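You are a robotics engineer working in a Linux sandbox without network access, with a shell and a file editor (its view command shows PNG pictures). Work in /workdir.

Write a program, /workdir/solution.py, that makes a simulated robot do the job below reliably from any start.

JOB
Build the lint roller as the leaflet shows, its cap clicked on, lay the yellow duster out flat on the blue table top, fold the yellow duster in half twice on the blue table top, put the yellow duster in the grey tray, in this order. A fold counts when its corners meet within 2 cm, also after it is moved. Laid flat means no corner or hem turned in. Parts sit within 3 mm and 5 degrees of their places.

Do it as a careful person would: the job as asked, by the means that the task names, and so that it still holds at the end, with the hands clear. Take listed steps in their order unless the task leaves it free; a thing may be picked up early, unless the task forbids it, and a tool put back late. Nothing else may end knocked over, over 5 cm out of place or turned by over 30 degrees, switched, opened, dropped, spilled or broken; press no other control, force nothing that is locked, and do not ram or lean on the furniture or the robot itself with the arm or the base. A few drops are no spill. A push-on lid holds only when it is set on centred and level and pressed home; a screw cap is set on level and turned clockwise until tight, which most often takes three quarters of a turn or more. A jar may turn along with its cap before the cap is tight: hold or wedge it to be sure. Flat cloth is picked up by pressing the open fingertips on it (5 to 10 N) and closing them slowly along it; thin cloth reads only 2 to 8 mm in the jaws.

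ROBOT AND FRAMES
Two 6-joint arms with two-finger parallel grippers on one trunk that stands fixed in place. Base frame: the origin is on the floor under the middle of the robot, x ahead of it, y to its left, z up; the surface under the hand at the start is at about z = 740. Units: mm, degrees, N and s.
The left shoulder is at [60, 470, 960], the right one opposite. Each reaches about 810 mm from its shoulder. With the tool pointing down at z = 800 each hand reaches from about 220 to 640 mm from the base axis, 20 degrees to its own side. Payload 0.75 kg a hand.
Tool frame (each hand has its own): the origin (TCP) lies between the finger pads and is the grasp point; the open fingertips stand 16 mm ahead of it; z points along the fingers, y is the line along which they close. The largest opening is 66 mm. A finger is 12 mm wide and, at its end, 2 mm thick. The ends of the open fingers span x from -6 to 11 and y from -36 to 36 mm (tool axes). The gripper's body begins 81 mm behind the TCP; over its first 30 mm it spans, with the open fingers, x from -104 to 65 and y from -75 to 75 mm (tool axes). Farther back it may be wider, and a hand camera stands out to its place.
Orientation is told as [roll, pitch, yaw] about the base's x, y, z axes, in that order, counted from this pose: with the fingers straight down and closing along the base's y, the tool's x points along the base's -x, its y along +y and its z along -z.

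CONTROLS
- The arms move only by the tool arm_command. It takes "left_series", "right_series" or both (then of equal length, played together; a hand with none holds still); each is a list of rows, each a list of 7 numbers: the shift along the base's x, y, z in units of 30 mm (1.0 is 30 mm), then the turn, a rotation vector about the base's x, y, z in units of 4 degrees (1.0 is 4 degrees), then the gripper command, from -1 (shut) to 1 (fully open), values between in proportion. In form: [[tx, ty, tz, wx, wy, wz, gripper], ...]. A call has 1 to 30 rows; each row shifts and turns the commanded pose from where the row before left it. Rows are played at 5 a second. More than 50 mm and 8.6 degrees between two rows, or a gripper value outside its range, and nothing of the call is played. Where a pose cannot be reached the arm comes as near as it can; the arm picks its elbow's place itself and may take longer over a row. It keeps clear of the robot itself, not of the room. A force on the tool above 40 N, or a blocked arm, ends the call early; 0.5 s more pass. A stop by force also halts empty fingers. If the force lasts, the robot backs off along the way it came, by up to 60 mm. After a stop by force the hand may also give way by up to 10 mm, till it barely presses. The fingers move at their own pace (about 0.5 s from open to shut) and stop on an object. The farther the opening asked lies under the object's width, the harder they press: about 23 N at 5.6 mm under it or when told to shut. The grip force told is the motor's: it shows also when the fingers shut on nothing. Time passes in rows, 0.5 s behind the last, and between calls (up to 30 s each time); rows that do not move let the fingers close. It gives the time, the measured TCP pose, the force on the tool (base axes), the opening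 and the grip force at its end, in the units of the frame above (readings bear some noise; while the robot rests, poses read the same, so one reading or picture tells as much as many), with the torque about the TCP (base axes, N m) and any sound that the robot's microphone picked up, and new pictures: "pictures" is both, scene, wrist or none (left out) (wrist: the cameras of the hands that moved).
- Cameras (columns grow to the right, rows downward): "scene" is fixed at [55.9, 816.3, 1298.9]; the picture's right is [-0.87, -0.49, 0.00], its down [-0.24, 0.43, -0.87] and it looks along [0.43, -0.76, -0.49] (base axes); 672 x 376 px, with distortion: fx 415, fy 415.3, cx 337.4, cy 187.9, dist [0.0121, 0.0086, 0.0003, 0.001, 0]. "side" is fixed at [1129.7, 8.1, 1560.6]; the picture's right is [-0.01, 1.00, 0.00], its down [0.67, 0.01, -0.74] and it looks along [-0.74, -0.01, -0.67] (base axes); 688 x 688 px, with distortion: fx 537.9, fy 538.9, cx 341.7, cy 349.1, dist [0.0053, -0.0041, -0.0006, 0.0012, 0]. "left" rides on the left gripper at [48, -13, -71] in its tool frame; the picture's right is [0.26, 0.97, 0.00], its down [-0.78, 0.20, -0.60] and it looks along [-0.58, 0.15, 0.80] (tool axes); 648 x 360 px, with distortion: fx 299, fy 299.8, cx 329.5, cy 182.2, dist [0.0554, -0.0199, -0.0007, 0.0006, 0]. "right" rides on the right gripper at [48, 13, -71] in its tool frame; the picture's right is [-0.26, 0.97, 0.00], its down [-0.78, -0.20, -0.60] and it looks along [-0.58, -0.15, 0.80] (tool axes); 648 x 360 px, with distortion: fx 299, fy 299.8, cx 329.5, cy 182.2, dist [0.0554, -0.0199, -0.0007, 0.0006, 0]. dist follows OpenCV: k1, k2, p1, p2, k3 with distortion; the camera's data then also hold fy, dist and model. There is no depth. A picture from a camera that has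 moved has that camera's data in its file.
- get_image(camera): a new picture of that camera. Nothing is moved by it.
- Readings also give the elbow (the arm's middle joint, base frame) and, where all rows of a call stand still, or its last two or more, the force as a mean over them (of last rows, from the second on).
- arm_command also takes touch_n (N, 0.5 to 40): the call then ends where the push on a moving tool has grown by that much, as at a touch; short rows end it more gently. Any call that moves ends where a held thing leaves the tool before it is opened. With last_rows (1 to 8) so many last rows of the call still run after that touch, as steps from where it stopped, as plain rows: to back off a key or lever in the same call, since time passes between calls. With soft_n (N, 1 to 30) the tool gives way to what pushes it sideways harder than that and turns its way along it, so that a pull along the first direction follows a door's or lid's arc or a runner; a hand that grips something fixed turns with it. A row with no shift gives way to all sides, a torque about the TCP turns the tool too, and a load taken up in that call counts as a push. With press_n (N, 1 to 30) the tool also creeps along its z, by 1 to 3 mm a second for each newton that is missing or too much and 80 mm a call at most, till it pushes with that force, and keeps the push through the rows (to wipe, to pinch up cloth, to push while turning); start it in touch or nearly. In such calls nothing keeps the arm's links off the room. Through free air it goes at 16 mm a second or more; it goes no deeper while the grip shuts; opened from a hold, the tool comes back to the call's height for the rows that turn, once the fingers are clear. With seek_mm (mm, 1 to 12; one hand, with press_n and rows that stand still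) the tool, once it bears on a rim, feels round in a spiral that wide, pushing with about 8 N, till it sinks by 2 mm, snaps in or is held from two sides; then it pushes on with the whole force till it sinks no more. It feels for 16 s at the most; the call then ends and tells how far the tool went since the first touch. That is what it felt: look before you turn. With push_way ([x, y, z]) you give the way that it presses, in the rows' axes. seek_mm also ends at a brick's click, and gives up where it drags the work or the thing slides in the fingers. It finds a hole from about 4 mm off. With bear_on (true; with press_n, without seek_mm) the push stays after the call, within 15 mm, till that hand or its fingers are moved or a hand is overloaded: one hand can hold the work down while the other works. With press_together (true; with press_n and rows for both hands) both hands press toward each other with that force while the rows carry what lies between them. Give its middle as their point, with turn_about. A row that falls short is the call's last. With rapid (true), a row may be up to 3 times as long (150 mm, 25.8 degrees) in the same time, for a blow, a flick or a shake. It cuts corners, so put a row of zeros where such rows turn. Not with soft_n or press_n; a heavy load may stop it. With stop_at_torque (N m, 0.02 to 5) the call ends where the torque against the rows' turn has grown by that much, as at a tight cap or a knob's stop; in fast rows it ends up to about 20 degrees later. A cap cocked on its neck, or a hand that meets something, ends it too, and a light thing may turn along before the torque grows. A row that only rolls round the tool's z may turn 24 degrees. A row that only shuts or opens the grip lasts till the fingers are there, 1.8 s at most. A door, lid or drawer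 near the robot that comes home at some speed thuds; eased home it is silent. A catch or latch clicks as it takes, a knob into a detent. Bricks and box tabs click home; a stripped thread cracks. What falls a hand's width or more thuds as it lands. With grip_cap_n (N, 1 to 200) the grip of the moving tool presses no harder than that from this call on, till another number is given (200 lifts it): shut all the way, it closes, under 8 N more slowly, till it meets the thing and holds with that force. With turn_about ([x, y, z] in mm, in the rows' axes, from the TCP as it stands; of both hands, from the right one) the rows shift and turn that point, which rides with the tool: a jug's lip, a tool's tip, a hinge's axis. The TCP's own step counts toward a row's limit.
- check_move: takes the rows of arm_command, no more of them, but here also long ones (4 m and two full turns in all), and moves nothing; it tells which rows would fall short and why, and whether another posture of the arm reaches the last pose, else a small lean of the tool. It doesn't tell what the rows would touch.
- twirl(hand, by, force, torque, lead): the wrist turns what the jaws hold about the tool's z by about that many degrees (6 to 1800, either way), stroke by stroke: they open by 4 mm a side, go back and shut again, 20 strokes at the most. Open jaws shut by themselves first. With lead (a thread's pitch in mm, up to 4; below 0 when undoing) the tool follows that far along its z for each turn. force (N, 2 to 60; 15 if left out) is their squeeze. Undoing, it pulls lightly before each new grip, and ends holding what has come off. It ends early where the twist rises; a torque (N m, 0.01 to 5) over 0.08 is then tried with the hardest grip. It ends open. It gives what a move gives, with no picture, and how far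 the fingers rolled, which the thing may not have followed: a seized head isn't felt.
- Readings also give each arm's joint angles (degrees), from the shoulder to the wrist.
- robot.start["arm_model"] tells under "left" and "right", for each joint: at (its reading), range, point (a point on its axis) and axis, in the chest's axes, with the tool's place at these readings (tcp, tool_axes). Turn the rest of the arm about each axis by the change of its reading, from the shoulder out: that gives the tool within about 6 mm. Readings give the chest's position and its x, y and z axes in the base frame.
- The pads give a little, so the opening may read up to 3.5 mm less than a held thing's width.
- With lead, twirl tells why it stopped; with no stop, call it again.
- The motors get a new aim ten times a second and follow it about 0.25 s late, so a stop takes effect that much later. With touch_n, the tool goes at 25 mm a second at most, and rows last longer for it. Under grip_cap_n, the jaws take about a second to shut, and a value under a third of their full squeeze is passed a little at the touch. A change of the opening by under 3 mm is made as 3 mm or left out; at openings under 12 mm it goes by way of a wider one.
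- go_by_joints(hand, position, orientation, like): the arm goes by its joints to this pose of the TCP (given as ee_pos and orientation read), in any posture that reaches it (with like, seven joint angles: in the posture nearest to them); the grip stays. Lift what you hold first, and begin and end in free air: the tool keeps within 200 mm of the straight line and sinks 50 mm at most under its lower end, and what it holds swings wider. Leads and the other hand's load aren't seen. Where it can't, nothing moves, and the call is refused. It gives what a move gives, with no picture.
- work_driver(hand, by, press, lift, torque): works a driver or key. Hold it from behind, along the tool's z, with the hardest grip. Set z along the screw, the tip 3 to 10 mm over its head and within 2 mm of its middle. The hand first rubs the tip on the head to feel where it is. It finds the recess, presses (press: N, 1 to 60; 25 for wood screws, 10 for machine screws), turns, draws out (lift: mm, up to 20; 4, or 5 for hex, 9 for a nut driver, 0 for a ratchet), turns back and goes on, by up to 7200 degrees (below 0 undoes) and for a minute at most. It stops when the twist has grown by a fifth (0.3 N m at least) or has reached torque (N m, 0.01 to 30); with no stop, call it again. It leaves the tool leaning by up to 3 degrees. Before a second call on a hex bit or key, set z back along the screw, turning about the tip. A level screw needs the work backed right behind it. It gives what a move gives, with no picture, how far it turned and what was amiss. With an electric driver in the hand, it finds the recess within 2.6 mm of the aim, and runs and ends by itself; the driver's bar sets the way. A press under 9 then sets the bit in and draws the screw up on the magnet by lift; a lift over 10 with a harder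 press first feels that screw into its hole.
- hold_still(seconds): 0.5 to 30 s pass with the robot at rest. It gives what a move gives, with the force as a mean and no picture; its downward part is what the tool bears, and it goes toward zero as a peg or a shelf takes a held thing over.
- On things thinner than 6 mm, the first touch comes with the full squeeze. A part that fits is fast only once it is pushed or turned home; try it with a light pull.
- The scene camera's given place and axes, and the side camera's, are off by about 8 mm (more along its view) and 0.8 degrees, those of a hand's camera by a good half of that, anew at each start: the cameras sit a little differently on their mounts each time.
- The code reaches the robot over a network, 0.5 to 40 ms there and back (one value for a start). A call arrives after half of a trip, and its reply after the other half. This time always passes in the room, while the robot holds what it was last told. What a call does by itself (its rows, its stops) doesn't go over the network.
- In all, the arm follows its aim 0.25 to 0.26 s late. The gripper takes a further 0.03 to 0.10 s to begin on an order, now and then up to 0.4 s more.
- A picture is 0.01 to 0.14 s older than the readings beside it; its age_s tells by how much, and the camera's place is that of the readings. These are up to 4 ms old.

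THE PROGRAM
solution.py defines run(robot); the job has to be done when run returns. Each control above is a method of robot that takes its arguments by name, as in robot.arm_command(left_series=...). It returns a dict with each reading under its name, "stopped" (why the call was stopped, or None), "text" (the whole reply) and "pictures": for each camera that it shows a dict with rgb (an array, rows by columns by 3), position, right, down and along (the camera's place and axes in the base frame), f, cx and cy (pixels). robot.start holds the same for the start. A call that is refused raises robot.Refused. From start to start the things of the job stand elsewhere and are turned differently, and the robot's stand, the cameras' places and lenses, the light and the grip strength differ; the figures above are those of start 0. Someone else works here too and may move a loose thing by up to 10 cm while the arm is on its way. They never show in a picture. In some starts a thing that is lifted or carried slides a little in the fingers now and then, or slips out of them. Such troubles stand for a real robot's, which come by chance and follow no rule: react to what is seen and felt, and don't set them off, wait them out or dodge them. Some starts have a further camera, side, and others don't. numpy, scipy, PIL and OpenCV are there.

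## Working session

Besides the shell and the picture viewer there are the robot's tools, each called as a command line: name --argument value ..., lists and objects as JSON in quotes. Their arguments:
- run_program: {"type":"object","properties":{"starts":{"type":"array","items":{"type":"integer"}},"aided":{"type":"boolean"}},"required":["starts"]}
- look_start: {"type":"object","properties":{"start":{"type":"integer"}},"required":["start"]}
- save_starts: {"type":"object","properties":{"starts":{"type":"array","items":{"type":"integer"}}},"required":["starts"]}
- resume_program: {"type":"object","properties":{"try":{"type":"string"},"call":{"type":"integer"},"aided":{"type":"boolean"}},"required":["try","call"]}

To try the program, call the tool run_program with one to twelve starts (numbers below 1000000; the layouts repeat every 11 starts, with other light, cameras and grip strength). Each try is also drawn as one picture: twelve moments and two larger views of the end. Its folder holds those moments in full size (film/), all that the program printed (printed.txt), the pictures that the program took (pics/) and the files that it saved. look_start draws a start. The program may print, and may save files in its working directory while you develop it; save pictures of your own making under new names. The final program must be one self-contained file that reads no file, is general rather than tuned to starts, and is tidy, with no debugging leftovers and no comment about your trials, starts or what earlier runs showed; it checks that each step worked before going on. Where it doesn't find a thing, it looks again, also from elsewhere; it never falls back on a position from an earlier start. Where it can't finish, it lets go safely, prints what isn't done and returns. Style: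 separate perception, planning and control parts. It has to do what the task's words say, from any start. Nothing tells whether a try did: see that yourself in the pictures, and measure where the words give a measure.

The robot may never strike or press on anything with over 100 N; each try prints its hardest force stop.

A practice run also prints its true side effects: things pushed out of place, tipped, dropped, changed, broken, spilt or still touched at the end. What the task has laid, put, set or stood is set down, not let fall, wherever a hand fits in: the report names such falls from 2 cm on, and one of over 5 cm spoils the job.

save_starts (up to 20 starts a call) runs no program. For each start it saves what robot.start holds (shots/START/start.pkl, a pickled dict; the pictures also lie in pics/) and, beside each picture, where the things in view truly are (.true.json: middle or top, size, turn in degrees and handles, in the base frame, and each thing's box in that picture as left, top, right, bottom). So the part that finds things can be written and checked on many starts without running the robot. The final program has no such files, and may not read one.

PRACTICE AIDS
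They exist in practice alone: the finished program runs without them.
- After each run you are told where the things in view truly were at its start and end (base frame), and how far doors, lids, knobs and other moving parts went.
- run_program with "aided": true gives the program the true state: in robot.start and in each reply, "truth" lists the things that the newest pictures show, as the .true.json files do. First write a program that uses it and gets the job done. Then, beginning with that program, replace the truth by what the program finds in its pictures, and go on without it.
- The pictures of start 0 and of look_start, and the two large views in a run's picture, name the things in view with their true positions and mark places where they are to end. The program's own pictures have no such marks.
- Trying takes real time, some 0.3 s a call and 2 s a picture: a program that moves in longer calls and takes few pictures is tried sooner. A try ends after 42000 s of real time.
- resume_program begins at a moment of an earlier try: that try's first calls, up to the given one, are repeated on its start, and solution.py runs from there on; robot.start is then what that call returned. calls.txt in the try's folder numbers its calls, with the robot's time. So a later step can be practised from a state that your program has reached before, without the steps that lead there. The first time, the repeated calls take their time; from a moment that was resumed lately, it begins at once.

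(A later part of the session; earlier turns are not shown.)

```bash
cd /workdir && cat src/e_planning.py src/f_control.py
```

```text
# ======================================================================================
# Planning: room to move, routes and grasps
# ======================================================================================

def box_points(*spans, pitch=9.0):
    """Points on the faces of a box."""
    axes = [np.linspace(a, b, int(np.ceil((b - a) / pitch)) + 1) for a, b in spans]
    points = np.stack(np.meshgrid(*axes), -1).reshape(-1, 3)
    return points[np.any((points == points.min(0)) | (points == points.max(0)), 1)]


GRIPPER_POINTS = np.vstack([box_points(*spans) for spans in GRIPPER_BOXES])


def finger_points(opening):
    rings = [np.stack([block, (block + block[[2, 3, 0, 1, 6, 7, 4, 5]]) / 2]) for block in finger_blocks(opening)]
    return np.vstack([np.linspace(ring[:, :4], ring[:, 4:], 6).reshape(-1, 3) for ring in rings])


def housing_points(arm):
    """The gripper without its fingers, in the tool frame."""
    return np.vstack([GRIPPER_POINTS, box_points((43, 66), (-11, 11), (-95, -73)) + [0, 13 * arm.side, 0]])


def body_points(body):
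    return body.pose.to_world([at_height(radius * toward(angle), z)
                               for radius, bottom, top, _ in SHAPES[body.name].prisms
                               for z in np.linspace(bottom, top, int((top - bottom) / 10) + 2)
                               for angle in range(0, 360, 20)])


def distance_to(body, points):
    local = body.pose.to_local(points)
    from_axis, distances = norm(local[:, :2]), []
    for radius, bottom, top, _ in SHAPES[body.name].prisms:
        gaps = np.column_stack([from_axis - radius, np.maximum(bottom - local[:, 2], local[:, 2] - top)])
        distances.append(norm(np.maximum(gaps, 0)) + np.minimum(gaps.max(1), 0))
    return np.min(distances, 0)


class Scene:
    """What is known to stand on the table, and where the arms are."""

    def __init__(self):
        self.bodies = {}
        self.leaflet = self.tray = self.front = None
        self.arms = {}

    def blocks(self):
        """The corners of convex blocks round the standing parts and the leaflet."""
        blocks = [body_points(body) for body in self.bodies.values()]
        if self.leaflet is not None:
            depth, width, height = LEAFLET_SIZE
            blocks.append(self.leaflet.to_world(np.vstack([
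                np.linspace([x, -width / 2, z], [x, width / 2, z], 12) for x, z in ((0, 0), (depth, 0), (depth, height))])))
        return blocks

    def distance(self, points, skip=()):
        """How far each point is from the nearest obstacle other than the table."""
        x, _, z = points.T
        distances = [np.maximum.reduce([x - 177, z - 835, 780 - z])]
        distances += [distance_to(body, points) for name, body in self.bodies.items() if name not in skip]
        if self.leaflet is not None:
            x, y, z = self.leaflet.to_local(points).T
            cos, sin = toward(LEAFLET_LEAN)
            distances.append(np.maximum.reduce([z * sin - x * cos, x - LEAFLET_SIZE[0],
                                                np.abs(y) - LEAFLET_SIZE[1] / 2, z - LEAFLET_SIZE[2]]))
        if self.tray is not None and "tray" not in skip:
            x, y, z = self.tray.to_local(points).T
            distances.append(np.maximum(np.maximum(np.abs(x), np.abs(y)) - TRAY_SIZE / 2, z))
        return np.min(distances, 0)

    def in_tray(self, points, margin):
        """Whether all points lie within the tray's outline, and by a margin."""
        local = self.tray.to_local([at_height(point, TRAY_RIM) for point in points])
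        return np.abs(local).max() < TRAY_SIZE / 2 - margin

    def room(self, arm, pose, points, skip=()):
        """The least room around the arm at a pose; points are the hand's, in the tool frame."""
        elbow, wrist, _ = arm.links(arm.joints(pose))
        points, forearm = pose.to_world(points), np.linspace(elbow, wrist, 12)
        rooms = [self.distance(points, skip).min(), points[:, 2].min() - TABLE_Z + 20,
                 self.distance(forearm, skip).min() - 40]
        for hand, capsules in self.arms.items():
            for a, b, radius in capsules if hand != arm.hand else ():
                rooms += [distance_to_segment(points[::4], a, b).min() - radius,
                          distance_to_segment(forearm, a, b).min() - radius - 45]
        return min(rooms)


def hand_points(arm, opening, held=None):
    """Points all over the hand and the body that it holds, in the tool frame."""
    return np.vstack([housing_points(arm), finger_points(opening)] + ([body_points(held)] if held else []))


def straight(start, goal, pace=38.0, turn=6.2):
    """The poses along the straight way to a goal, one for each row."""
    step = start.step_to(goal)
    count = int(np.ceil(max(norm(step[:3]) / pace, norm(step[3:]) / turn, 1e-3)))
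    return [between(start, goal, share) for share in np.arange(1, count + 1) / count]


def by_joints(arm, start, goal, pace=40.0):
    """The poses along an even turn of all joints to a goal, one for each row."""
    first, last = arm.joints(start), arm.joints(goal)
    fine = [arm.pose(q) for q in np.linspace(first, last, 9)]
    steps = np.array([a.step_to(b) for a, b in zip(fine, fine[1:])])
    count = int(np.ceil(8 * max(norm(steps[:, :3]).max() / pace, norm(steps[:, 3:]).max() / 6.2, 1e-3)))
    return [arm.pose(q) for q in np.linspace(first, last, count + 1)[1:]]


def raised(arm, pose, z, pull):
    """A pose above the given one and by a pull nearer to the robot, at the height z or as near to it as the arm gets."""
    for height in np.arange(z, pose.p[2], -15.0):
        higher = Pose(at_height(pose.p[:2] - [np.clip(pose.p[0] - 280, 0, pull), 0], height), pose.R)
        if arm.leeway(higher) > min(6, arm.leeway(pose)):
            return higher
    return pose


def plan_route(scene, arm, start, goal, points, pace=40.0):
    """The lowest way between two poses that keeps clear of things, or else the clearest one."""
    wanted = min(30, *(scene.room(arm, pose, points) - 3 for pose in (start, goal)))
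    best = -np.inf, None
    for z, pull in [(z, 0) for z in (0, 860, 920, 980, 1030, 1080, 1130)] + [(1030, 90), (1130, 160)]:
        first, last = raised(arm, start, z, pull), raised(arm, goal, z, pull)
        middle = by_joints(arm, first, last, pace)
        path = (straight(start, first, pace) if first is not start else []) + middle
        path += straight(last, goal, pace) if last is not goal else []
        checked = [start] + path
        checked += [between(a, b, 0.5) for a, b in zip(checked, path)]
        room = min(scene.room(arm, pose, points) for pose in checked)
        room = min(room - wanted, *(scene.room(arm, pose, points) - 25 for pose in middle[2:-2]), np.inf)
        if room >= 0:
            return path
        best = max(best, (room, path), key=lambda pair: pair[0])
    return best[1]


# How a part is held: the tool's point that its axis runs through, that point's height on the
# part, the part's width there, the most that the fingers may press, and the leans to choose from.
Hold = namedtuple("Hold", "point height width squeeze leans")
HOLDS = {
    "ring": Hold((4, 0, 11), 7.5, 32.0, 200, (36, 42, 48)),
    "drum": Hold((2, 0, 4), 36.0, 35.5, 200, (30, 36, 44, 24)),
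    "roll": Hold((2, 0, 4), 36.0, 47.0, 6, (33, 38, 45)),
    "cap": Hold((4, 0, 11), 12.0, 21.0, 200, (28, 36, 44, 20)),
    "cover": Hold((2, 0, 6), 40.0, 54.4, 12, (38, 44, 50)),
}
# The heights on the stand at which a part's foot clears everything, meets its guide and is seated,
# what guides it, and the tilt at which a sleeve is hooked over that guide.
Seat = namedtuple("Seat", "clear entry home guide tilt")
SEATS = {
    "ring": Seat(213.4, 213.4, 101.2, "handle", 0),
    "drum": Seat(213.4, 213.4, 113.2, "handle", 0),
    "roll": Seat(213.4, 201.2, 101.2, "drum", 12),
    "cap": Seat(213.4, 213.4, 201.8, "handle", 0),
    "cover": Seat(220.0, 204.5, 101.2, "roll", 0),
}
BACK_OFF = 75.0
HOVER = 25.0


def holding(body, azimuth, lean):
    """The tool's pose that holds an upright part."""
    hold, axes = HOLDS[body.name], tool_axes(azimuth, lean)
    return Pose(body.pose.p + hold.height * UP - axes @ hold.point, axes)


def carrying(held, place, azimuth):
    """The tool's pose that brings a held body to a place, with the fingers toward the azimuth."""
    axes = TOOL_DOWN @ turn_between(held.pose.R[:, 2], -UP)
    axes = turn_between(UP, place.R[:, 2]) @ rot([0, 0, azimuth + 90 - heading(axes[:, 1])]) @ axes
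    return Pose(place.p - axes @ held.pose.p, axes)


def backed_off(pose, by=BACK_OFF):
    return pose.shifted(-by * pose.R[:, 2])


def on_stand(scene, height):
    return scene.bodies["stand"].pose.nudged([0, 0, height, 0, 0, 0])


def rate(scene, arm, poses, touched):
    """How well a row of poses suits the open hand, apart from the things it works on; below zero it doesn't."""
    leeway = min(arm.leeway(pose) for pose in poses)
    if leeway < 0:
        return leeway - 100
    points = hand_points(arm, OPEN)
    room = min(scene.room(arm, pose, points, touched) for pose in poses) - 4
    if room < 0:
        return room
    return 18 + min(room, 16) + 0.3 * min(leeway, 15) - 0.1 * abs(arm.joints(poses[0])[5])


def plan_placing(scene, arm, held):
    """The rating of the best azimuth at which to lower a held part onto the stand, and that azimuth."""
    seat, options = SEATS[held.name], []
    built = ("stand", *PARTS[:PARTS.index(held.name)])
    for azimuth in range(-70, 31, 10):
        first, last = (carrying(held, on_stand(scene, height), azimuth) for height in (seat.clear + HOVER, seat.home))
        rating = rate(scene, arm, [last, backed_off(last), between(first, last, 0.5), first], built)
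        options.append((rating - 0.1 * abs(azimuth + 15) * (rating > 0), azimuth))
    return max(options)


def plan_watching(scene, arm, azimuth):
    """A pose from which the other hand's camera sees across a hand that works at the stand toward the azimuth."""
    options, points = [], hand_points(arm, OPEN)
    for across, distance, lean in product(azimuth + np.arange(60, 121, 10), range(170, 330, 30), (45, 35)):
        place = scene.bodies["stand"].pose.p[:2] - distance * toward(across)
        pose = Pose(at_height(place, 980 + 0.02 * distance * (45 - lean)), tool_axes(across, lean))
        lack = min(arm.leeway(pose) - 4, 0) + min(scene.room(arm, pose, points) - 30, 0)
        options.append((10 * lack - abs(across - azimuth - 90) - 0.3 * distance, pose))
    return max(options, key=lambda option: option[0])[1]


def plan_grasp(scene, arm, body):
    """The rating of the best pose in which to take a standing part to the stand, and that pose."""
    options, leans = [], HOLDS[body.name].leans
    for lean in leans:
        placing, _ = plan_placing(scene, arm, Body(body.name, holding(body, 0, lean).inverse() @ body.pose))
        for azimuth in np.arange(-136, 137, 8) + arm.outward(body.pose.p):
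            grasp = holding(body, azimuth, lean)
            poses = [grasp, backed_off(grasp, BACK_OFF / 2), backed_off(grasp), grasp.shifted(70 * UP),
                     grasp.shifted(140 * UP)]
            rating = rate(scene, arm, poses, [body.name]) + 5 * min(placing, 0)
            options.append((rating - 0.3 * abs(lean - leans[0]) * (rating > 0), grasp))
    return max(options, key=lambda option: option[0])


# ======================================================================================
# Planning: looking at, pinching and leading the duster
# ======================================================================================

# The fingers hide most of a hand camera's picture; its clear band lies this far ahead of the tool's z.
BAND = 17
PINCH_OPENING = 44.0
LEANS = (0, 6, -6, 12, -12, 18, -18, 24, -24, 28, 32, 36, 40, 45)
SIDES = {"left": 1, "right": -1}


def plan_gaze(scene, arm, target, distance, azimuth):
    """A pose whose camera has a point of the table in its clear band, from as straight above as it can."""
    options, points = [], hand_points(arm, OPEN)
    for slant, turn in product(range(0, 61, 5), (0, -25, 25, -50, 50)):
        axes = tool_axes(azimuth + turn, slant - BAND)
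        camera = at_height(target, TABLE_Z) - distance * tool_axes(azimuth + turn, slant)[:, 2]
        options.append((slant + 0.6 * abs(turn), Pose(camera - axes @ arm.mount.p, axes)))
    for _, pose in sorted(options, key=lambda option: option[0]):
        if arm.at_ease(pose) and arm.leeway(pose) > 3 and scene.room(arm, pose, points) > 25:
            return pose
    return None


def suits(scene, arm, pose):
    """Whether the hand can come down to a pose on the table with its fingers open for a pinch."""
    skip = ["tray"] if scene.in_tray([pose.to_world(TIPS)], 50) else []
    poses = pose, pose.shifted(40 * UP)
    return (all(arm.at_ease(pose) and arm.leeway(pose) > 3 for pose in poses)
            and all(scene.room(arm, pose, hand_points(arm, PINCH_OPENING), skip) > 6 for pose in poses))


def plan_stance(scene, arm, place, azimuth, leans=LEANS):
    """The tool's pose with the first of the leans at which both fingertips can stand at a place, or None."""
    poses = (tips_at(at_height(place, TABLE_Z), tool_axes(azimuth, lean)) for lean in leans)
    return next((pose for pose in poses if suits(scene, arm, pose)), None)


def lean_of(pose):
    return np.degrees(np.arccos(np.clip(-pose.R[2, 2], -1, 1)))


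def plan_pinch(scene, arm, silhouette, tip, azimuths):
    """The tool's pose that pinches the cloth as near to a tip of it as there is room for, or None.

    Both fingertips are to stand on the cloth; where it is narrow, they may stand astride of it.
    """
    offsets = np.moveaxis(np.mgrid[-70:71:2.0, -70:71:2.0], 0, -1).reshape(-1, 2)
    costs = []
    for azimuth in azimuths:
        feet = np.array([x * toward(azimuth) + y * (PINCH_OPENING / 2 + 1) * toward(azimuth + 90)
                         for y in (0, -1, 1) for x in (-4, 4)])
        depths = silhouette.inside(tip + offsets[:, None] + feet)
        margin, astride = depths.min(1), np.where(depths[:, :2].min(1) > 5, 50, np.inf)
        costs.append(norm(offsets) + np.where(margin < 2, astride, 4 * np.maximum(6 - margin, 0)))
    turns = np.abs(np.subtract.outer(azimuths, azimuths))
    costs = np.array(costs) + 0.03 * np.abs(azimuths - np.mean(azimuths))[:, None]
    best_cost, best = np.inf, None
    for _ in range(150):
        turn, spot = np.unravel_index(costs.argmin(), costs.shape)
        if costs[turn, spot] >= best_cost:
            break
        pose = plan_stance(scene, arm, tip + offsets[spot], azimuths[turn])
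        if pose is not None and costs[turn, spot] + 0.25 * lean_of(pose) < best_cost:
            best_cost, best = costs[turn, spot] + 0.25 * lean_of(pose), pose
        costs[np.ix_(turns[turn] < 15, norm(offsets - offsets[spot]) < 5)] = np.inf
    return best


def within_reach(arm, point, axes):
    """The tool's pose with its tips at a point, tipped outward from the axes no more than the reach asks."""
< truncated lines 306-376 >
...       """The lean at which a hand keeps clear of the other."""
        return 0 if self.span > CLOTH_SIZE / 2 else {"left": -10, "right": -8}[hand]

    def stops(self, way, steps):
        """For both hands, a stop for each step: a shift along the way and a height over the table."""
        return {hand: [Pose(at_height(self.end(hand) + shift * way, TABLE_Z + height),
                            tool_axes(self.azimuth(hand), self.lean(hand))) for shift, height in steps] for hand in HANDS}


def leans_apart(span):
    """The leans that keep two hands apart that face each other over a span."""
    return [lean for lean in LEANS if toward(lean) @ [115, -112] < span / 2 - 32] or LEANS[-1:]


def line_through(ends):
    left, right = (ends[hand][:2] for hand in HANDS)
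    return Line((left + right) / 2, heading(left - right), norm(left - right))


# The thickness of the cloth under a pressing fingertip.
LAYER = 0.95
# The duster is carried by a flap along an edge: its width for one layer, for two and for four.
FLAPS = {1: 28.0, 2: 35.0, 4: 44.0}
EDGE_OPENINGS = {1: 44.0, 2: 48.0, 4: 58.0}
# How far from the corners the hands take an edge of the open duster and the end of the strip, whose fold is on the right.
MARGINS = {1: {"left": 13, "right": 18}, 2: {"left": 30, "right": 24}}
# The least x of an edge that a hand can take; a nearer one is first drawn ahead from so far within the duster.
NEAREST_EDGE = 278.0
DRAW_DEPTH = 120.0
# Before they carry the near edge over, the hands draw it back to this x. The higher they hold it, the nearer the far edge comes.
DRAW_BACK = 185.0
FAR_EDGES = {110: 480, 150: 448, 190: 410}
# The outer layer falls behind in the second fold, so the first leaves it this much ahead at the end that is carried.
STAGGER = 4.0
# A flap is swept down at this height over the table.
SWEEP_HEIGHT = 11.0


def ease_of(scene, arms, stops, apart=True):
    """How well both hands get through their stops: the least of their room and leeway, and their arms' distance."""
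    worst = np.inf
    for places in zip(*stops.values()):
        poses = {hand: within_reach(arms[hand], *place) for hand, place in zip(stops, places)}
        scene.arms = {hand: arms[hand].capsules(pose) for hand, pose in poses.items() if apart}
        for (hand, pose), place in zip(poses.items(), places):
            arm, tipped = arms[hand], norm(rotvec(pose.R @ place.R.T))
            worst = min(worst, scene.room(arm, pose, hand_points(arm, 10)[::3]) - 8, 2 * arm.leeway(pose) - 6, 60 - tipped)
    return worst


def step_tilt(layers, inward, opening):
    """The turn that lets the inner fingertip stand on some layers of cloth while the outer one is on the table."""
    return rot(np.degrees(np.arcsin(LAYER * layers / max(opening, 10 + 2 * layers))) * at_height(toward(heading(inward) - 90), 0))


def edge_stance(edge, inward, layers, azimuth, lean):
    """The tool's pose with one fingertip a flap's width within an edge of the duster and the other on the table outside."""
    return tips_at(at_height(edge + (FLAPS[layers] - EDGE_OPENINGS[layers] / 2) * inward, TABLE_Z),
                   step_tilt(layers / 2, inward, EDGE_OPENINGS[layers]) @ tool_axes(azimuth, lean))


def scooping(start, inward, layers):
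    """The poses on which the outer fingertip slides along the table, as the fingers shut evenly, up to the inner one."""
    first = EDGE_OPENINGS[layers]
    axes = step_tilt(layers, inward, first).T @ start.R
    return [tips_at(start.to_world(TIPS) + at_height((first - opening) * 0.58 * inward, 0), step_tilt(layers, inward, opening) @ axes)
            for opening in np.linspace(first, 0, int(first / 2.3))[1:]]


def end_of(corners, way):
    """The two corners of a rectangle that lie farthest along a way, by the hand on whose side they lie."""
    return dict(zip(HANDS, sorted(corners[np.argsort(corners @ way)[2:]], key=lambda corner: -corner[1])))


def grip_line(ends, margins):
    """The line between the points at which the hands take an edge with given ends."""
    along = toward(line_through(ends).angle)
    return line_through({hand: ends[hand] - side * margins[hand] * along for hand, side in SIDES.items()})


def plan_edge_grip(scene, arm, edge, inward, layers, azimuth, lean=0):
    """The pose, as near as can be to a given lean, in which a hand can take a point of the duster's edge; or None."""
    scene = copy(scene)
    scene.arms = {}
    poses = (edge_stance(edge, inward, layers, azimuth, lean + more) for more in LEANS)
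    return next((pose for pose in poses if suits(scene, arm, pose)), None)


def too_near_by(line):
    return max(NEAREST_EDGE - min(line.end(hand)[0] for hand in HANDS), 0)


def landing_line(ends, flaps, margins, span):
    """Where to set down a carried edge so that its corners come to lie on the ends of the far edge."""
    way = toward(line_through(ends).angle - 90)
    line = line_through({hand: ends[hand] - flaps[hand] * way for hand in HANDS})
    # Where the right end is a fold, only the corners on the left have to meet.
    spare = np.clip(line.span - span - sum(margins.values()), 0, 12)
    inset = margins["left"] + (spare / 2 + STAGGER if span > CLOTH_SIZE / 2 else 0)
    return Line(line.end("left") - (inset + span / 2) * toward(line.angle), line.angle, span)


def plan_draw_back(scene, arms, line, way):
    """The least height at which to draw a held edge back so that it can be laid on the far edge, and the ease of that."""
    scene, options = copy(scene), []
    scene.arms = {}
    for height, far in FAR_EDGES.items():
        steps = [((x - line.centre[0]) / way[0], z) for x, z in ((DRAW_BACK, height), (far - 35, 11), (far + 10, 11))]
        options.append((height, min(ease_of(scene, arms, line.stops(way, steps), False), 0)))
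    return max(options, key=lambda option: option[1])


def can_fold_strip(scene, arms, centre, way):
    """Whether a strip that lies along a way, give or take a little, can be taken at its near end and carried over."""
    scene, across = copy(scene), toward(heading(way) + 90)
    scene.arms = {}
    for miss in product((-7, 7), repeat=2):
        ends = {hand: centre + miss - CLOTH_SIZE / 2 * way + side * CLOTH_SIZE / 4 * across for hand, side in SIDES.items()}
        line = grip_line(ends, MARGINS[2])
        line = line.shifted(too_near_by(line) * way)
        if not all(suits(scene, arms[hand], edge_stance(line.end(hand), way, 2, line.azimuth(hand), 0)) for hand in HANDS):
            return False
    return plan_draw_back(scene, arms, line, way)[1] > -8


def pinwheel(start, goal, grips):
    """The stops on which two fingertips turn the strip from one line to another, each at a corner that leads."""
    lines = [Line(*(a + share * (b - a) for a, b in zip(start, goal))) for share in np.linspace(0, 1, 10)]
    return {hand: [Pose(at_height(line.centre + side * (grips[0] * toward(line.angle) + grips[1] * toward(line.angle + 90)),
                                  TABLE_Z + 3), tool_axes(line.angle - 180, 0)) for line in lines]
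            for hand, side in SIDES.items()}


def plan_turn(scene, arms, strip):
    """Where to turn the strip so that it can be folded again, and the hands' stops on the way there; or None."""
    scene, options = copy(scene), []
    for angle, x, y in product(range(168, 193, 6), range(390, 470, 10), range(-115, -10, 10)):
        goal = Line(np.array([x, y]), angle, CLOTH_SIZE)
        cloth = goal.centre + np.array([CLOTH_SIZE / 2 * (a * toward(angle) + b * toward(angle + 90))
                                        for a in (-1, 0, 1) for b in np.linspace(-0.5, 0.5, 7)])
        gap = min(scene.distance(np.insert(cloth, 2, CLOTH_Z, 1)).min(), cloth[:, 0].min() - scene.front + 30)
        options.append((max(20 - gap, 0) ** 2 + norm(goal.centre - [415, -55]) + 2 * abs(angle - 180), goal))
    best = -np.inf, None
    for _, goal in sorted(options, key=lambda option: option[0])[:20]:
        if can_fold_strip(scene, arms, goal.centre, toward(goal.angle + 180)):
            for grips in ((115, 65), (100, 60)):
                stops = pinwheel(strip, goal, grips)
                best = max(best, (ease_of(scene, arms, stops), (goal.centre, stops)), key=lambda pair: pair[0])
                LAST[0]=max(best[0],-999) #D
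                if best[0] > 0:
                    return best[1]
    return best[1]


# The folded duster is pinched this far from a corner, and turns about a point this far behind the fingers as they tow it.
PACKET_INSET, PACKET_OPENING, TOW_LENGTH = 50.0, 50.0, 125.0


def towing(first, first_heading, last, last_heading, side=90):
    """The stops on which a hand swings the folded duster round, draws it over the tray's wall and swings it into place."""
    start, goal = first - TOW_LENGTH * toward(first_heading), last - TOW_LENGTH * toward(last_heading)
    course = heading(goal - start)
    steps = np.vstack([np.linspace([*start, first_heading, 15], [*start, course, 48], 7), [*(start + goal) / 2, course, 48],
                       np.linspace([*goal, course, 42], [*goal, last_heading, 20], 4)])
    return [Pose(at_height([x, y] + TOW_LENGTH * toward(angle), TABLE_Z + height), tool_axes(angle + side, 0))
            for x, y, angle, height in steps]


# ======================================================================================
# Control
# ======================================================================================

class Rig:
    """Moves the hands to true poses and takes their pictures.

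    Every move starts from where the tool is read to be, so the joints' lag never adds up.
    """

    # How far the command of each joint must turn back before friction lets the joint follow.
    DEAD_BAND = np.array([0.6, 0.9, 0.9, 0.1, 0.1, 0.1])

    def __init__(self, robot):
        self.robot, self.reply = robot, robot.start
        self.arms = {hand: Arm(hand) for hand in HANDS}
        self.openings = {hand: OPEN if self.width(hand) > 60 else SHUT for hand in HANDS}
        self.ways = {hand: np.zeros(6) for hand in HANDS}
        self.held = dict.fromkeys(HANDS)
        self.heard = []
        self.scene = Scene()

    def pose(self, hand):
        return self.arms[hand].corrected(*self.arms[hand].reading(self.reply))

    def tips(self, hand):
        return self.pose(hand).to_world(TIPS)

    def width(self, hand):
        return self.reply[hand + "_grip_width"]

    def force(self, hand):
        return np.array(self.reply.get(hand + "_mean force", self.reply[hand + "_force"]))

    def torque(self, hand):
        return np.array(self.reply[hand + "_ft_torque"])

    def _rows(self, hand, path, count, opening, gradually):
        arm = self.arms[hand]
        angles = [arm.joints(pose) - arm.offsets for pose in [self.pose(hand)] + list(path)]
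        told, first_ways, turning = [arm.pose(angles[0])], self.ways[hand], angles[0]
        for q in angles[1:]:
            moved = np.abs(q - turning) > 0.04
            self.ways[hand] = np.where(moved, np.sign(q - turning), self.ways[hand])
            turning = np.where(moved, q, turning)
            told.append(arm.pose(q + (self.ways[hand] - first_ways) * self.DEAD_BAND / 2))
        told += told[-1:] * (count - len(path))
        last = self.openings[hand] = self.openings[hand] if opening is None else opening
        first = np.clip(self.width(hand), SHUT, OPEN) if gradually else last
        return np.array([np.r_[(b.p - a.p) / 30, rotvec(b.R @ a.R.T) / 4, width / 33 - 1]
                         for a, b, width in zip(told, told[1:], np.linspace(first, last, count))])

    def play(self, paths, rest=1, opening=None, gradually=False, **options):
        """Lead the hands along their paths, one pose a row. Returns why it was stopped, if it was.

        The fingers go to the opening at once, or gradually over all the rows.
        """
        count = max(map(len, paths.values())) + rest
        rows = {hand: self._rows(hand, path, count, opening, gradually) for hand, path in paths.items()}
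        # Rows that are longer than the robot takes are split.
        parts = 1 + int(max(max(norm(r[:, :3]).max() / 1.62, norm(r[:, 3:6]).max() / 2.1) for r in rows.values()))
        rows = {hand: np.repeat(r / np.r_[[parts] * 6, 1], parts, 0).tolist() for hand, r in rows.items()}
        for first in range(0, count * parts, 30):
            series = {hand + "_series": r[first:first + 30] for hand, r in rows.items()}
            self.reply = self.robot.arm_command(**series, **options)
            self.heard.append(str(self.reply.get("heard", "")))
            if self.reply["stopped"]:
                break
        self.scene.arms = {hand: arm.capsules(self.pose(hand)) for hand, arm in self.arms.items()}
        return self.reply["stopped"]

    def move_all(self, goals, pace=40.0, **options):
        return self.play({hand: straight(self.pose(hand), goal, pace) for hand, goal in goals.items()}, **options)

    def move(self, hand, goal, pace=40.0, **options):
        return self.move_all({hand: goal}, pace, **options)

    def shift(self, hand, by, **options):
        return self.move(hand, self.pose(hand).shifted(by), **options)

    def grip(self, hands, opening, rest=2, **options):
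        return self.play(dict.fromkeys(hands, []), rest, opening, **options)

    def travel(self, hand, goal, **options):
        """Go to a pose that may be far off, clear of the things on the table. Returns why it was stopped, if it was."""
        arm, held = self.arms[hand], self.held[hand]
        points = hand_points(arm, self.width(hand), held)
        for _ in range(3):
            path = plan_route(self.scene, arm, self.pose(hand), goal, points, 28.0 if held else 38.0)
            stopped = self.play({hand: path}, **options)
            if stopped or norm(self.pose(hand).p - goal.p) < 35:
                break
            note('travel short',hand,self.pose(hand).p,goal.p) #D
        return stopped

    def lead(self, stops, pace=25.0, **options):
        """Lead the tips of one or both hands in step through their stops."""
        paths = plan_lead(self.arms, {hand: self.pose(hand) for hand in stops}, stops, pace)
        r=self.play(paths, **options) #D
        for h in stops: #D
            if norm(self.tips(h)-stops[h][-1].p)>22: note('SHORT',h,self.tips(h),stops[h][-1].p) #D
        return r #D
        return self.play(paths, **options)

    def settle(self, hand, goal, within=1.0, tries=8):
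        """Take up the joints' friction until the tool is at the goal."""
        for _ in range(tries):
            step = self.pose(hand).step_to(goal)
            if norm(step[:3]) < within and norm(step[3:]) < within:
                return
            self.move(hand, goal, rest=0)

    def look(self, hand, **options):
        """A picture of the hand's camera, once the arm is at rest."""
        self.play({hand: []}, pictures="wrist", **options)
        return View(self.arms[hand], self.reply["pictures"][hand], self.reply)
```

```bash
cd /workdir && cat src/i_duster.py src/d_cloth.py dev/cl.py
```

```text
# ======================================================================================
# The job: handling the duster
# ======================================================================================

PRESS = {"press_n": 8, "push_way": [0.0, 0.0, -1.0]}
FIRM_PRESS = {**PRESS, "press_n": 14}
# While they press, the fingertips creep away from the shoulder by about this much for each newton.
CREEP = 0.55
# Once they slide, they creep by this share of that again.
SLIDING_CREEP = 0.7


def stop(x, y, z, azimuth=0.0, lean=0.0):
    return Pose(np.array([x, y, z], float), tool_axes(azimuth, lean))


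def gaze(rig, hand, targets, distance, azimuth):
    """Views of those points of the table that the hand can look at."""
    views = []
    for target in targets:
        pose = plan_gaze(rig.scene, rig.arms[hand], target, distance, azimuth)
        if pose is None: note('no gaze',hand,target) #D
        if pose is not None:
            rig.travel(hand, pose, opening=OPEN)
            views.append(rig.look(hand))
            views[-1].mask(rig.scene.blocks())
    return views


def look_over(rig, hand, targets, azimuth, z=CLOTH_Z):
    """The duster's silhouette, from views of the targets or else of the whole table."""
    views = gaze(rig, hand, targets, 400, azimuth)
    cloth = Silhouette(views, *CLOTH_AREA, 2.0, z)
    if cloth.area < 3000:
        views += gaze(rig, hand, [(x, -SIDES[hand] * y) for y in (0, 350) for x in (260, 400, 540)], 400, azimuth)
        cloth = Silhouette(views, *CLOTH_AREA, 2.0, z)
    show(cloth,'over') #D
    if cloth.area < 3000:
        raise Setback("the duster isn't in sight")
    return cloth


def holds_cloth(rig, hand):
    return rig.openings[hand] == SHUT and rig.width(hand) > 0.5


def check_hold(rig, hands=HANDS):
    if not all(holds_cloth(rig, hand) for hand in hands):
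        note('LOST',[rig.width(h) for h in hands]) #D
        raise Setback("the duster has slipped out of the fingers")


def line_between(rig):
    return line_through({hand: rig.tips(hand) for hand in HANDS})


def creep(rig, hand, press):
    """How far a press on the table drives a hand's fingertips away from its shoulder."""
    return at_height(CREEP * press["press_n"] * toward(rig.arms[hand].outward(rig.tips(hand))), 0)


def touch_down(rig, poses, rise=8):
    """Bring the fingertips from just above down on the cloth; from the given rise on, they feel their way."""
    poses = {hand: pose.shifted(rise * UP - creep(rig, hand, PRESS) / 2) for hand, pose in poses.items()}
    for more in (16, 4):
        rig.move_all({hand: pose.shifted(more * UP) for hand, pose in poses.items()}, 8, rest=0)
    for hand, pose in poses.items():
        rig.settle(hand, pose, 1.5, 3)
    rig.grip(poses, None, 8 + rise // 4, grip_cap_n=200, **PRESS)


def rolled(pose, by):
    """A pose turned about the level line that runs between its fingertips."""
    return tips_at(pose.to_world(TIPS), rot(by * unit(np.cross(pose.R[:, 1], UP))) @ pose.R)


def level(rig, hand):
    """Press firmly, and roll the hand until both its fingertips bear."""
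    rig.play({hand: [rig.pose(hand).shifted(creep(rig, hand, PRESS) - creep(rig, hand, FIRM_PRESS))]}, 4, **FIRM_PRESS)
    roll = 0.0
    log=[] #D
    for _ in range(8):
        torque = rig.torque(hand) @ unit(np.cross(rig.pose(hand).R[:, 1], UP))
        log.append(f'{np.degrees(np.arcsin(rig.pose(hand).R[2,1])):.1f}:{torque*100:.0f}') #D
        if abs(torque) < (0.16 if abs(roll) != 0.2 else 0.25):
            break
        roll = np.sign(torque) * (max(abs(roll) / 2, 0.2) if roll * torque < 0 else abs(roll) or 0.8)
        rig.play({hand: [rolled(rig.pose(hand), roll)]}, 2, **FIRM_PRESS)
    note('level',hand,' '.join(log)) #D


def gather(rig, paths, press=PRESS):
    """Close the pressing fingertips along the cloth while the hands follow their paths, and take the press off them."""
    paths = {hand: [pose.shifted(-min(k / 6, 1) * SLIDING_CREEP * creep(rig, hand, press)) for k, pose in enumerate(path, 1)]
             for hand, path in paths.items()}
    stopped = rig.play(paths, 0, SHUT, gradually=True, **press)
    rig.grip(paths, SHUT, 4 if stopped else 2)
    note('  gathered',[rig.width(h) for h in paths],[rig.tips(h) for h in paths]) #D
    unload(rig, paths, press)


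def unload(rig, hands, press):
    """Raise pressing fingertips just off the table, without letting them slide as the arms relax."""
    places = {hand: rig.tips(hand) for hand in hands}
    for _ in range(4):
        rig.move_all({hand: rig.pose(hand).shifted(at_height(places[hand] - rig.tips(hand), 6) + creep(rig, hand, press) / 4)
                      for hand in hands}, rest=0)


def pinch(rig, hand, pose):
    """Pinch up a pleat of cloth. Returns whether the fingers hold it."""
    rig.travel(hand, pose.shifted(45 * UP), opening=PINCH_OPENING)
    touch_down(rig, {hand: pose})
    a=rig.pose(hand); f=rig.force(hand)[2] #D
    gather(rig, {hand: [rig.pose(hand)] * 12})
    note('pinch',hand,pose.to_world(TIPS)[:2],'az',round(wrap(heading(pose.R[:,1])-90)),'lean',round(lean_of(pose)),a.p-pose.p,'F',f,'w',rig.width(hand)) #D
    return holds_cloth(rig, hand)


def take_tip(rig, hand, tip, way, azimuths=None, reach=60):
    """Look closely for a tip of the duster that points a given way, within some reach of a place, and pinch it."""
    arm = rig.arms[hand]
    outward = arm.outward(tip)
    for attempt in range(3):
        targets = [tip - 20 * way + ahead * toward(outward) for ahead in (-35, 35)]
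        near = Silhouette(gaze(rig, hand, targets, 240, outward), tip - 120, tip + 120, 1.0)
        rim = near.rim[near.sure & (norm(near.rim - tip) < reach)]
        if not len(rim):
            show(near,'nothing') #D
            break
        tip = rim[(rim @ way).argmax()]
        pose = plan_pinch(rig.scene, arm, near, tip - 10 * attempt * way,
                          outward + np.arange(-110, 111, 10) if azimuths is None else azimuths)
        show(near,'near',[tip]+([] if pose is None else [pose.to_world(TIPS+[0,y,0])[:2] for y in (-23,23)])) #D
        if pose is None:
            break
        if pinch(rig, hand, pose):
            return
    note('take_tip failed',hand) #D
    raise Setback("a tip of the duster can't be pinched")


def release(rig, hands, opening=PINCH_OPENING):
    """Open the fingers slowly and draw them off the cloth."""
    rig.grip(hands, opening, 1 + int(opening / 6.5), gradually=True)
    rig.move_all({hand: backed_off(rig.pose(hand), 80) for hand in hands}, 12)


def bring_to_height(rig, hands, height):
    rig.lead({hand: [Pose(at_height(rig.tips(hand), TABLE_Z + height), rig.pose(hand).R)] for hand in hands}, 15)


def clear_hands(rig):
    """Set down what the hands still hold of the duster, and take them out of the way."""
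    holding_hands = [hand for hand in HANDS if holds_cloth(rig, hand)]
    if holding_hands:
        bring_to_height(rig, holding_hands, 45)
        release(rig, holding_hands)
    park(rig, sorted(HANDS, key=lambda hand: -rig.tips(hand)[2]))


def tauten(rig, most):
    """Move the hands apart until the cloth pulls at them. Returns the span at which it is just straight."""
    pulls = []
    while line_between(rig).span < most:
        along = at_height(toward(line_between(rig).angle), 0)
        rig.play({hand: [rig.pose(hand).shifted(4 * side * along)] for hand, side in SIDES.items()}, 0)
        check_hold(rig)
        pulls.append((rig.force("right") - rig.force("left")) @ along / 2)
        if len(pulls) > 2 and pulls[-1] > min(pulls[1:]) + 3 or len(pulls) > 60:
            break
    note('  pulls',round(line_between(rig).span),np.array(pulls[-12:])) #D
    return line_between(rig).span - 6


# ======================================================================================
# The job: spreading the duster
# ======================================================================================

class Spreading:
    """Brings the duster from a heap to lie flat.

    The tail of a cloth that was hung up and then drawn out along the table is one of its corners,
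    and the hem across from one that is held straight hangs free. So each grip leads to a better one.
    """

    # The hands' azimuths under each grip. The second one untwists the corner that the left hand holds.
    BY_TIPS = {"left": -25, "right": 25}
    BY_CORNERS = {"left": -135, "right": 25}
    BY_HEM = {"left": -90, "right": 90}

    def __init__(self, rig):
        self.rig = rig
        self.ground = plan_ground(rig.scene)
        self.near, self.middle = max(self.ground.near, EASY_NEAR) - 14, self.ground.middle
        self.azimuths = self.BY_TIPS

    def both(self, *places, tilt=0):
        """Lead both hands through places: how far from the near side, at which height, how far apart."""
        def stop_for(hand, x, z, span):
            across, rise = span * toward(tilt)
            return stop(self.near + x, self.middle + SIDES[hand] * across / 2, TABLE_Z + z + (0.35 - SIDES[hand] / 2) * rise,
                        self.azimuths[hand], leans_apart(span)[0] if self.azimuths == self.BY_HEM else 0)

        places = np.vstack([places[:1]] + [np.linspace(a, b, 4)[1:] for a, b in zip(places, places[1:])])
        stops = {hand: [stop_for(hand, *place) for place in places] for hand in HANDS}
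        stops["left"] = [given_room(self.rig.scene, self.rig.arms["left"], place, np.array([0, -1, 0]))
                         for place in stops["left"]]
        self.rig.lead(stops)
        check_hold(self.rig)

    def hang_up(self):
        """Lift the duster clear of the table and straighten it between the hands. Returns their span."""
        span = np.clip(line_between(self.rig).span - 15, 210, 290 if self.azimuths == self.BY_HEM else 230)
        bring_to_height(self.rig, HANDS, 140)
        self.both((150, 280, span), (150, 390, span))
        span=tauten(self.rig, 375); duster(self.rig,tag=f'taut {span:.0f}'); return span #D
        return tauten(self.rig, 375)

    def look(self, *aheads):
        return look_over(self.rig, "right", [(self.near + ahead, self.middle - 20) for ahead in aheads], 15)

    def take_heap(self):
        """Take the duster by the right hand at the first of its tips that can be pinched."""
        for turn in (0, 60, -60, 130, -130):
            heap = self.look(70, 210, 350)
            way = toward(self.rig.arms["right"].outward(heap.centre()) + 180 + turn)
            tip, reach = heap.tip(way), 60
            if heap.area > CLOTH_SIZE ** 2 / 3.5:
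                # Hung up by a corner, an open duster would roll up into a rope.
                tip, reach = max(heap.rim[np.abs(norm(heap.rim - tip) - 115) < 5], key=way.dot), 15
            try:
                return take_tip(self.rig, "right", tip, way, reach=reach)
            except Setback:
                continue
        raise Setback("the duster can't be picked up")

    def draw_out(self):
        """Draw the duster out to the right by the right hand, and give its tail to the left hand."""
        rig, x, y = self.rig, self.near + 110, max(self.middle, -90)
        # A thick pleat holds several layers, and less of the duster hangs from it.
        for length in (270, 160, 60) if rig.width("right") < 4.8 else (190, 110, 40):
            bring_to_height(rig, ["right"], 210)
            rig.lead({"right": [stop(x, y, 1130, 50), stop(x, y + 90, 1240, 55)]}, 35, rest=4)
            duster(rig,tag='hang') #D
            rig.lead({"right": [stop(x, y + 150, 1205, 55), stop(x, y + 60, 1060, 50), stop(x, y - 0.4 * length, 920, 45),
                                stop(x, y - length, 830, 45)]})
            duster(rig,tag=f'drawn {length}') #D
            check_hold(rig, ["right"])
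            strip = look_over(rig, "left", [(x, y + 160), (x, y + 20)], -80)
            hold = rig.tips("right")[:2]
            tail = strip.rim[(norm(strip.rim - hold) * (strip.rim[:, 1] > hold[1])).argmax()]
            try:
                return take_tip(rig, "left", tail, unit(tail - hold))
            except Setback:
                park(rig, ["left"])
        raise Setback("the duster's tail can't be pinched")

    def take_tail(self, span):
        """Draw the duster out toward the robot and give its tail to the right hand."""
        slack = np.clip(span - 60, 220, 280)
        self.both((350, 375, span), (320, 290, span), (195, 135, span), (90, 60, slack), (34, 18, slack))
        duster(self.rig,tag='toward') #D
        release(self.rig, ["right"])
        take_tip(self.rig, "right", self.look(170, 310).tip(toward(-10)), toward(-10))
        self.azimuths = self.BY_CORNERS

    def lay_free_hem(self, span):
        """Lay the lower part of the duster out on the near side, and let go of it."""
        if self.azimuths == self.BY_CORNERS:
            # Tilted, the duster lets its turned-in sides fall open.
            self.both((150, 390, span - 8), tilt=32)
            self.rig.grip(HANDS, None, 3)
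            self.both((150, 390, span))
        self.both((-5, 355, span), (10, 335, span), (110, 295, span), (190, 262, span), (290, 165, span),
                  (280, 100, 250), (260, 22, 250))
        duster(self.rig,tag='away') #D
        release(self.rig, HANDS)
        park(self.rig, ["left"])

    def near_tips(self, cloth):
        tips = {hand: cloth.tip(toward(180 - 45 * side)) for hand, side in SIDES.items()}
        note('area',round(cloth.area/350**2,2),' hem',*tips.values(),round(line_through(tips).span)) #D
        if not 270 < line_through(tips).span < 385 or cloth.area < CLOTH_SIZE ** 2 / 3:
            raise Setback("the duster's hem doesn't lie open")
        return tips

    def take_hem(self, tips):
        """Pinch the duster's two near corners."""
        line = line_through(tips)
        for hand in HANDS[::-1]:
            take_tip(self.rig, hand, tips[hand], toward(line.angle + 90 - 45 * SIDES[hand]), np.array([line.inward(hand)]))
        self.azimuths = self.BY_HEM

    def lay_flat(self, tips):
        """Take the near hem by its very edge, lift the duster, and lay it out toward the robot."""
        rig = self.rig
        span = take_edge(rig, tips, 1)[0].span
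        self.azimuths = self.BY_HEM
        bring_to_height(rig, HANDS, 140)
        nearer = max(EASY_NEAR - self.ground.near, 0)
        self.both((150, 280, span), (150, 400, span), *[(ahead - nearer, height, span) for ahead, height in (
            (375, 368), (385, 336), (377, 315), (335, 275), (215, 135), (120, 58), (65, 25))])
        # Near the robot's base, the hands lean away from it.
        rig.lead({hand: [Pose(np.array([self.ground.near + FLAPS[1], self.middle + side * span / 2, TABLE_Z + SWEEP_HEIGHT]),
                              rot([0, 0.65 * nearer, 0]) @ tool_axes(-90 * side, 0))] for hand, side in SIDES.items()}, 10)
        duster(rig,tag='laid') #D
        sweep_off(rig, HANDS, toward(180), 26, 30)
        rig.move_all({hand: rig.pose(hand).shifted([50, 0, 30]) for hand in HANDS}, rest=0)
        park(rig, ["left"])

    def is_flat(self, cloth):
        corners = cloth.corners()
        cut, stray = rim_faults(cloth, corners)
        duster(self.rig,tag=f'FLAT? sides {sides_of(corners)} cut {cut:.1f} stray {stray:.1f} area {cloth.area/350**2:.3f}') #D
        return np.abs(sides_of(corners) - CLOTH_SIZE - 3).max() < 13 and cut < 12 and stray < 9

    def run(self):
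        """Returns the middle of the flat duster."""
        self.take_heap()
        self.draw_out()
        self.take_tail(self.hang_up())
        patience = 4
        while patience > 0:
            span, patience = self.hang_up(), patience - 1
            budget() #D
            if span > 355:
                self.take_tail(span)
                continue
            self.lay_free_hem(span)
            tips = self.near_tips(self.look(80, 210))
            if abs(line_through(tips).span - CLOTH_SIZE) < 13:
                patience += 0.7
                self.lay_flat(tips)
                cloth = self.look(40, 175, 310)
                if self.is_flat(cloth):
                    return cloth.centre()
                tips = self.near_tips(cloth)
            self.take_hem(tips)
        raise Setback("the duster doesn't come to lie flat")


# ======================================================================================
# Perception: the duster
# ======================================================================================

CLOTH_SIZE = 350.0
CLOTH_Z = TABLE_Z + 1.5
CLOTH_AREA = (150, -660), (790, 440)
# Red lines divide the duster into six strips each way.
LINE_SPACING = CLOTH_SIZE / 6


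class Silhouette:
    """Where the views show the duster over the table; what any of them shows bare is left out."""

    def __init__(self, views, low, high, pitch, z=CLOTH_Z):
        grid = level_grid(low, high, z, pitch)
        self.low, self.pitch = grid[0, 0, :2], pitch
        cloth, bare = np.zeros((2, *grid.shape[:2]), np.float32)
        for view in views:
            pixels, yellow = view.project(grid), view.colours["yellow"]
            cloth = np.maximum(cloth, view.sample(yellow * view.free, pixels))
            bare = np.maximum(bare, view.sample((1 - yellow) * view.free * np.maximum(
                view.colours["table"], view.colours["lit"]), pixels))
        mask = cv2.morphologyEx(((cloth > 0.5) & (bare < 0.5)).astype(np.uint8), cv2.MORPH_OPEN, np.ones((2, 2)))
        contours = cv2.findContours(mask, cv2.RETR_EXTERNAL, cv2.CHAIN_APPROX_NONE)[0]
        contour = max(contours, key=cv2.contourArea, default=np.zeros((1, 1, 2), np.int32))
        self.mask = cv2.drawContours(np.zeros_like(mask), [contour], 0, 1, -1)
        self.depth = pitch * (cv2.distanceTransform(self.mask, cv2.DIST_L2, 5) - 0.5)
        self.area = pitch ** 2 * cv2.contourArea(contour)
        columns, rows = contour[:, 0].T
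        self.rim = grid[rows, columns, :2]
        # Where the rim has no bare table next to it, the duster may go on out of sight.
        size = 2 * int(np.ceil(5 / pitch)) + 1
        self.sure = cv2.dilate(bare, np.ones((size, size), np.uint8))[rows, columns] > 0.5
        self.views,self.grid=views,grid #D

    def inside(self, points):
        """How far the points lie within the rim."""
        cells = ((points - self.low) / self.pitch).astype(np.float32).reshape(len(points), -1, 2)
        return cv2.remap(self.depth, cells[..., 1], cells[..., 0], cv2.INTER_LINEAR).reshape(points.shape[:-1])

    def centre(self):
        return self.low + self.pitch * np.argwhere(self.mask).mean(0)

    def tip(self, way):
        """The point of the rim that lies farthest along a direction."""
        return self.rim[(self.rim @ way).argmax()]

    def corners(self):
        """The corners, counterclockwise, of the four straight lines that fit the rim best."""
        corners = cv2.boxPoints(cv2.minAreaRect(self.rim.astype(np.float32))).astype(float)
        corners = corners[np.argsort([heading(corner - corners.mean(0)) for corner in corners])]
        for reach in (25, 10, 5):
            lines = []
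            for a, b in zip(corners, np.roll(corners, -1, 0)):
                share = (self.rim - a) @ (b - a) / norm(b - a) ** 2
                points = self.rim[self.sure & (distance_to_segment(self.rim, a, b) < reach) & (np.abs(share - 0.5) < 0.46)]
                points = points if len(points) > 10 else np.array([a, b])
                dx, dy, x, y = cv2.fitLine(points.astype(np.float32), cv2.DIST_HUBER, 1.0, 0.01, 0.01).ravel()
                lines.append([dy, -dx, dx * y - dy * x])
            meets = np.cross(np.roll(lines, 1, 0), lines)
            if np.abs(meets[:, 2]).min() < 0.5:
                break
            corners = meets[:, :2] / meets[:, 2:]
        return corners


def sides_of(corners):
    return norm(np.roll(corners, -1, 0) - corners)


def rim_faults(silhouette, corners):
    """How far the worst corner is cut off, and how far the rim strays from the sides between the corners."""
    rim = silhouette.rim[silhouette.sure]
    stray = np.min([distance_to_segment(rim, a, b) for a, b in zip(corners, np.roll(corners, -1, 0))], 0)
    return max(norm(rim - corner).min() for corner in corners), np.percentile(stray, 99)


def side_along(corners, direction):
    """The side of a rectangle, as a vector, that points most nearly in a direction."""
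    return max(np.roll(corners, -1, 0) - corners, key=lambda side: unit(side) @ direction)


def cloth_pixels(view, place, azimuth, alongs, acrosses, z):
    """The pixels of a grid on the cloth round a place: rows along the azimuth, columns across it."""
    points = place + alongs[:, None, None] * toward(azimuth) + acrosses[:, None] * toward(azimuth + 90)
    return view.project(np.insert(points, 2, z, 2))


def find_edge(view, place, azimuth, z):
    """How far from a place, along the azimuth, the duster begins; None if that doesn't show."""
    alongs = np.arange(-45, 20, 0.5)
    pixels = cloth_pixels(view, place, azimuth, alongs, np.arange(-12.0, 13), z)
    yellow = view.colours["yellow"] * np.maximum(view.free, view.colours["lit"])
    steps = view.sample(yellow - (1 - yellow) * np.maximum(view.free, view.colours["table"]), pixels).mean(1)
    edge = np.cumsum(steps).argmin()
    return alongs[edge] if steps[:edge].sum() < -5 and steps[edge:].sum() > 10 else None


def find_corner(view, guess, ways, z=CLOTH_Z + 2):
    """The duster's corner near a guessed place, from which its sides run two given ways; None if it doesn't show."""
    def fit(start):
        edges = [find_edge(view, start + 12 * a + 16 * b, heading(a), z) for a, b in (ways, ways[::-1])]
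        return None if None in edges else start + sum((12 + edge) * way for edge, way in zip(edges, ways))

    for shift in sorted(product((0, 22, -22), repeat=2), key=norm):
        corner = fit(guess + np.array(shift) @ ways)
        if corner is not None:
            better = fit(corner)
            return corner if better is None else better
    return None


def find_line(view, place, way, alongs, z=CLOTH_Z):
    """At which of some distances from a place a red line crosses a given way on the duster; None if none shows."""
    redness = np.log((view.smooth[..., 0] + 8) / (view.smooth[..., 1] + 8))
    pixels = [np.hstack([cloth_pixels(view, place, heading(way), alongs + side + more, np.arange(-24.0, 25, 1 + more // 50), z)
                         for more in (0, LINE_SPACING)]) for side in (0, -5, 5)]
    here, *beside = (view.sample(redness, p) for p in pixels)
    weight = np.min([view.sample(view.colours["yellow"] * view.free, p) for p in pixels], 0)
    ridge = (here - 0.25 * np.min(beside, 0) - 0.75 * np.max(beside, 0)) * weight
    strength = np.convolve(ridge.sum(1) / np.maximum(weight.sum(1), 10), np.ones(5) / 5, "same")
    LAST[0]=round(strength.max(),3) #D
    return alongs[strength.argmax()] if strength.max() > 0.02 else None


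def duster(rig,cam='side',tag=''):
    rig.robot.get_image(camera='side' if 'side' in rig.robot.start['pictures'] else 'scene'); t=SPY[0].truth.get('duster')
    if t is None: note(tag); return np.zeros((4,3))
    note(tag,[[int(x) for x in c] for c in t['own_corners']],'open',t['lies_open'],'top',t['top_z'],{k:v for k,v in t.items() if k not in('name','centre','corners','top_z','own_corners','lies_open')} or '')
    return np.array(t['own_corners'])
def START(): return int(os.getcwd().split('start')[-1])
def show(sil,tag,marks=(),corners=True):
    im=np.zeros((*sil.mask.shape,3),np.float32); w=np.zeros(sil.mask.shape,np.float32)
    for v in sil.views:
        px=v.project(sil.grid); ray=unit(sil.grid-v.camera.p); k=v.sample(v.free.astype(np.float32),px)*ray[...,2]**2
        better=k>w; im[better]=v.sample(v.smooth,px)[better]; w=np.maximum(w,k)
    s=2 if sil.pitch>=1 else 1
    im=cv2.resize((255*(im/255)**0.8).astype(np.uint8),None,fx=s,fy=s,interpolation=cv2.INTER_CUBIC); f=lambda p:tuple(int(round(u)) for u in ((np.asarray(p)[:2]-sil.low)/sil.pitch+.5)[::-1]*s)
    for p,k in zip(sil.rim[::3],sil.sure[::3]): im[f(p)[::-1][0]%im.shape[0],f(p)[::-1][1]%im.shape[1]]=(0,0,255) if k else (255,0,255)
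    for p in marks: cv2.circle(im,f(p),3,(255,0,0),-1)
    if corners and 'duster' in SPY[0].truth:
        for p in SPY[0].truth['duster']['own_corners']: cv2.circle(im,f(p),5,(0,255,0),1)
    if sil.pitch>1.5 and sil.area>0:
        c=f(sil.centre()); im=cv2.getRectSubPix(im,(520,520),c)
    cv2.imwrite(f'sil_{SPY[0].n:03d}_{tag}.png',im[::-1,::-1,::-1])
def RUN(): return int(os.getcwd().split('/')[-1].split('_')[0])
def own(rig):
    rig.robot.get_image(camera='side'); return np.array(SPY[0].truth['duster']['own_corners'])[:,:2]
LIMIT=4300
def budget():
    if time.time()-SPY[0].t0>LIMIT: raise Failure('dev time limit')
def gaps(rig,tag):
    c=duster(rig,tag=tag); note('GAPS',np.sort(norm(c[:,None,:2]-c[None,:,:2])[np.triu_indices(4,1)]).round(),'rel',(c-c.mean(0)).round().astype(int).tolist()); return c
def closeup(rig,tag):
    c=gaps(rig,tag); mid=np.array(SPY[0].truth['duster']['centre'][:2]) if 'duster' in SPY[0].truth else None
    if c[0,0]>0:
        for g in [c] if tag!='=FOLD1' else [c[np.argsort(c[:,1])[k:k+2]] for k in (2,0)]:
            p=g[g[:,2].argmin(),:2]; gaze(rig,'right',[p+40*unit(mid-p)-20*toward(15)],230,15)
        note('closeup')
def paired(s,span):
    if s.azimuths!=s.BY_HEM: return
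    s.both((-5,355,span),(5,340,span),(280,282,span),(340,235,span),(350,190,span)); duster(s.rig,tag='dragged'); s.rig.robot.get_image(camera='scene')
    s.both((250,300,span),(150,390,span))
def out_by_stack(rig):
    tray=rig.scene.tray; way=toward(heading(tray.R[:,0])+45); note('=B')
    first=take_packet(rig,tray.p[:2],way,-90,TRAY_FLOOR)
    centre=tray.to_world([0,280,0])[:2]; way=toward(55)
    rig.lead({"right":towing(rig.tips("right")[:2],first,centre+57*way,55,-90)},10)
    check_hold(rig,["right"]); rig.look('right'); gaps(rig,f'in {rig.tips("right")}')
    smooth_out(rig,way,TABLE_Z); closeup(rig,'=END')
    return centre
def transports(rig,centre):
    try:
        for k in range(3):
            note('=A'); put_in_tray(rig,centre)
            if time.time()-SPY[0].t0>6500: break
            centre=out_by_stack(rig)
            if time.time()-SPY[0].t0>6300: break
    except Exception: traceback.print_exc(file=sys.stdout)
```

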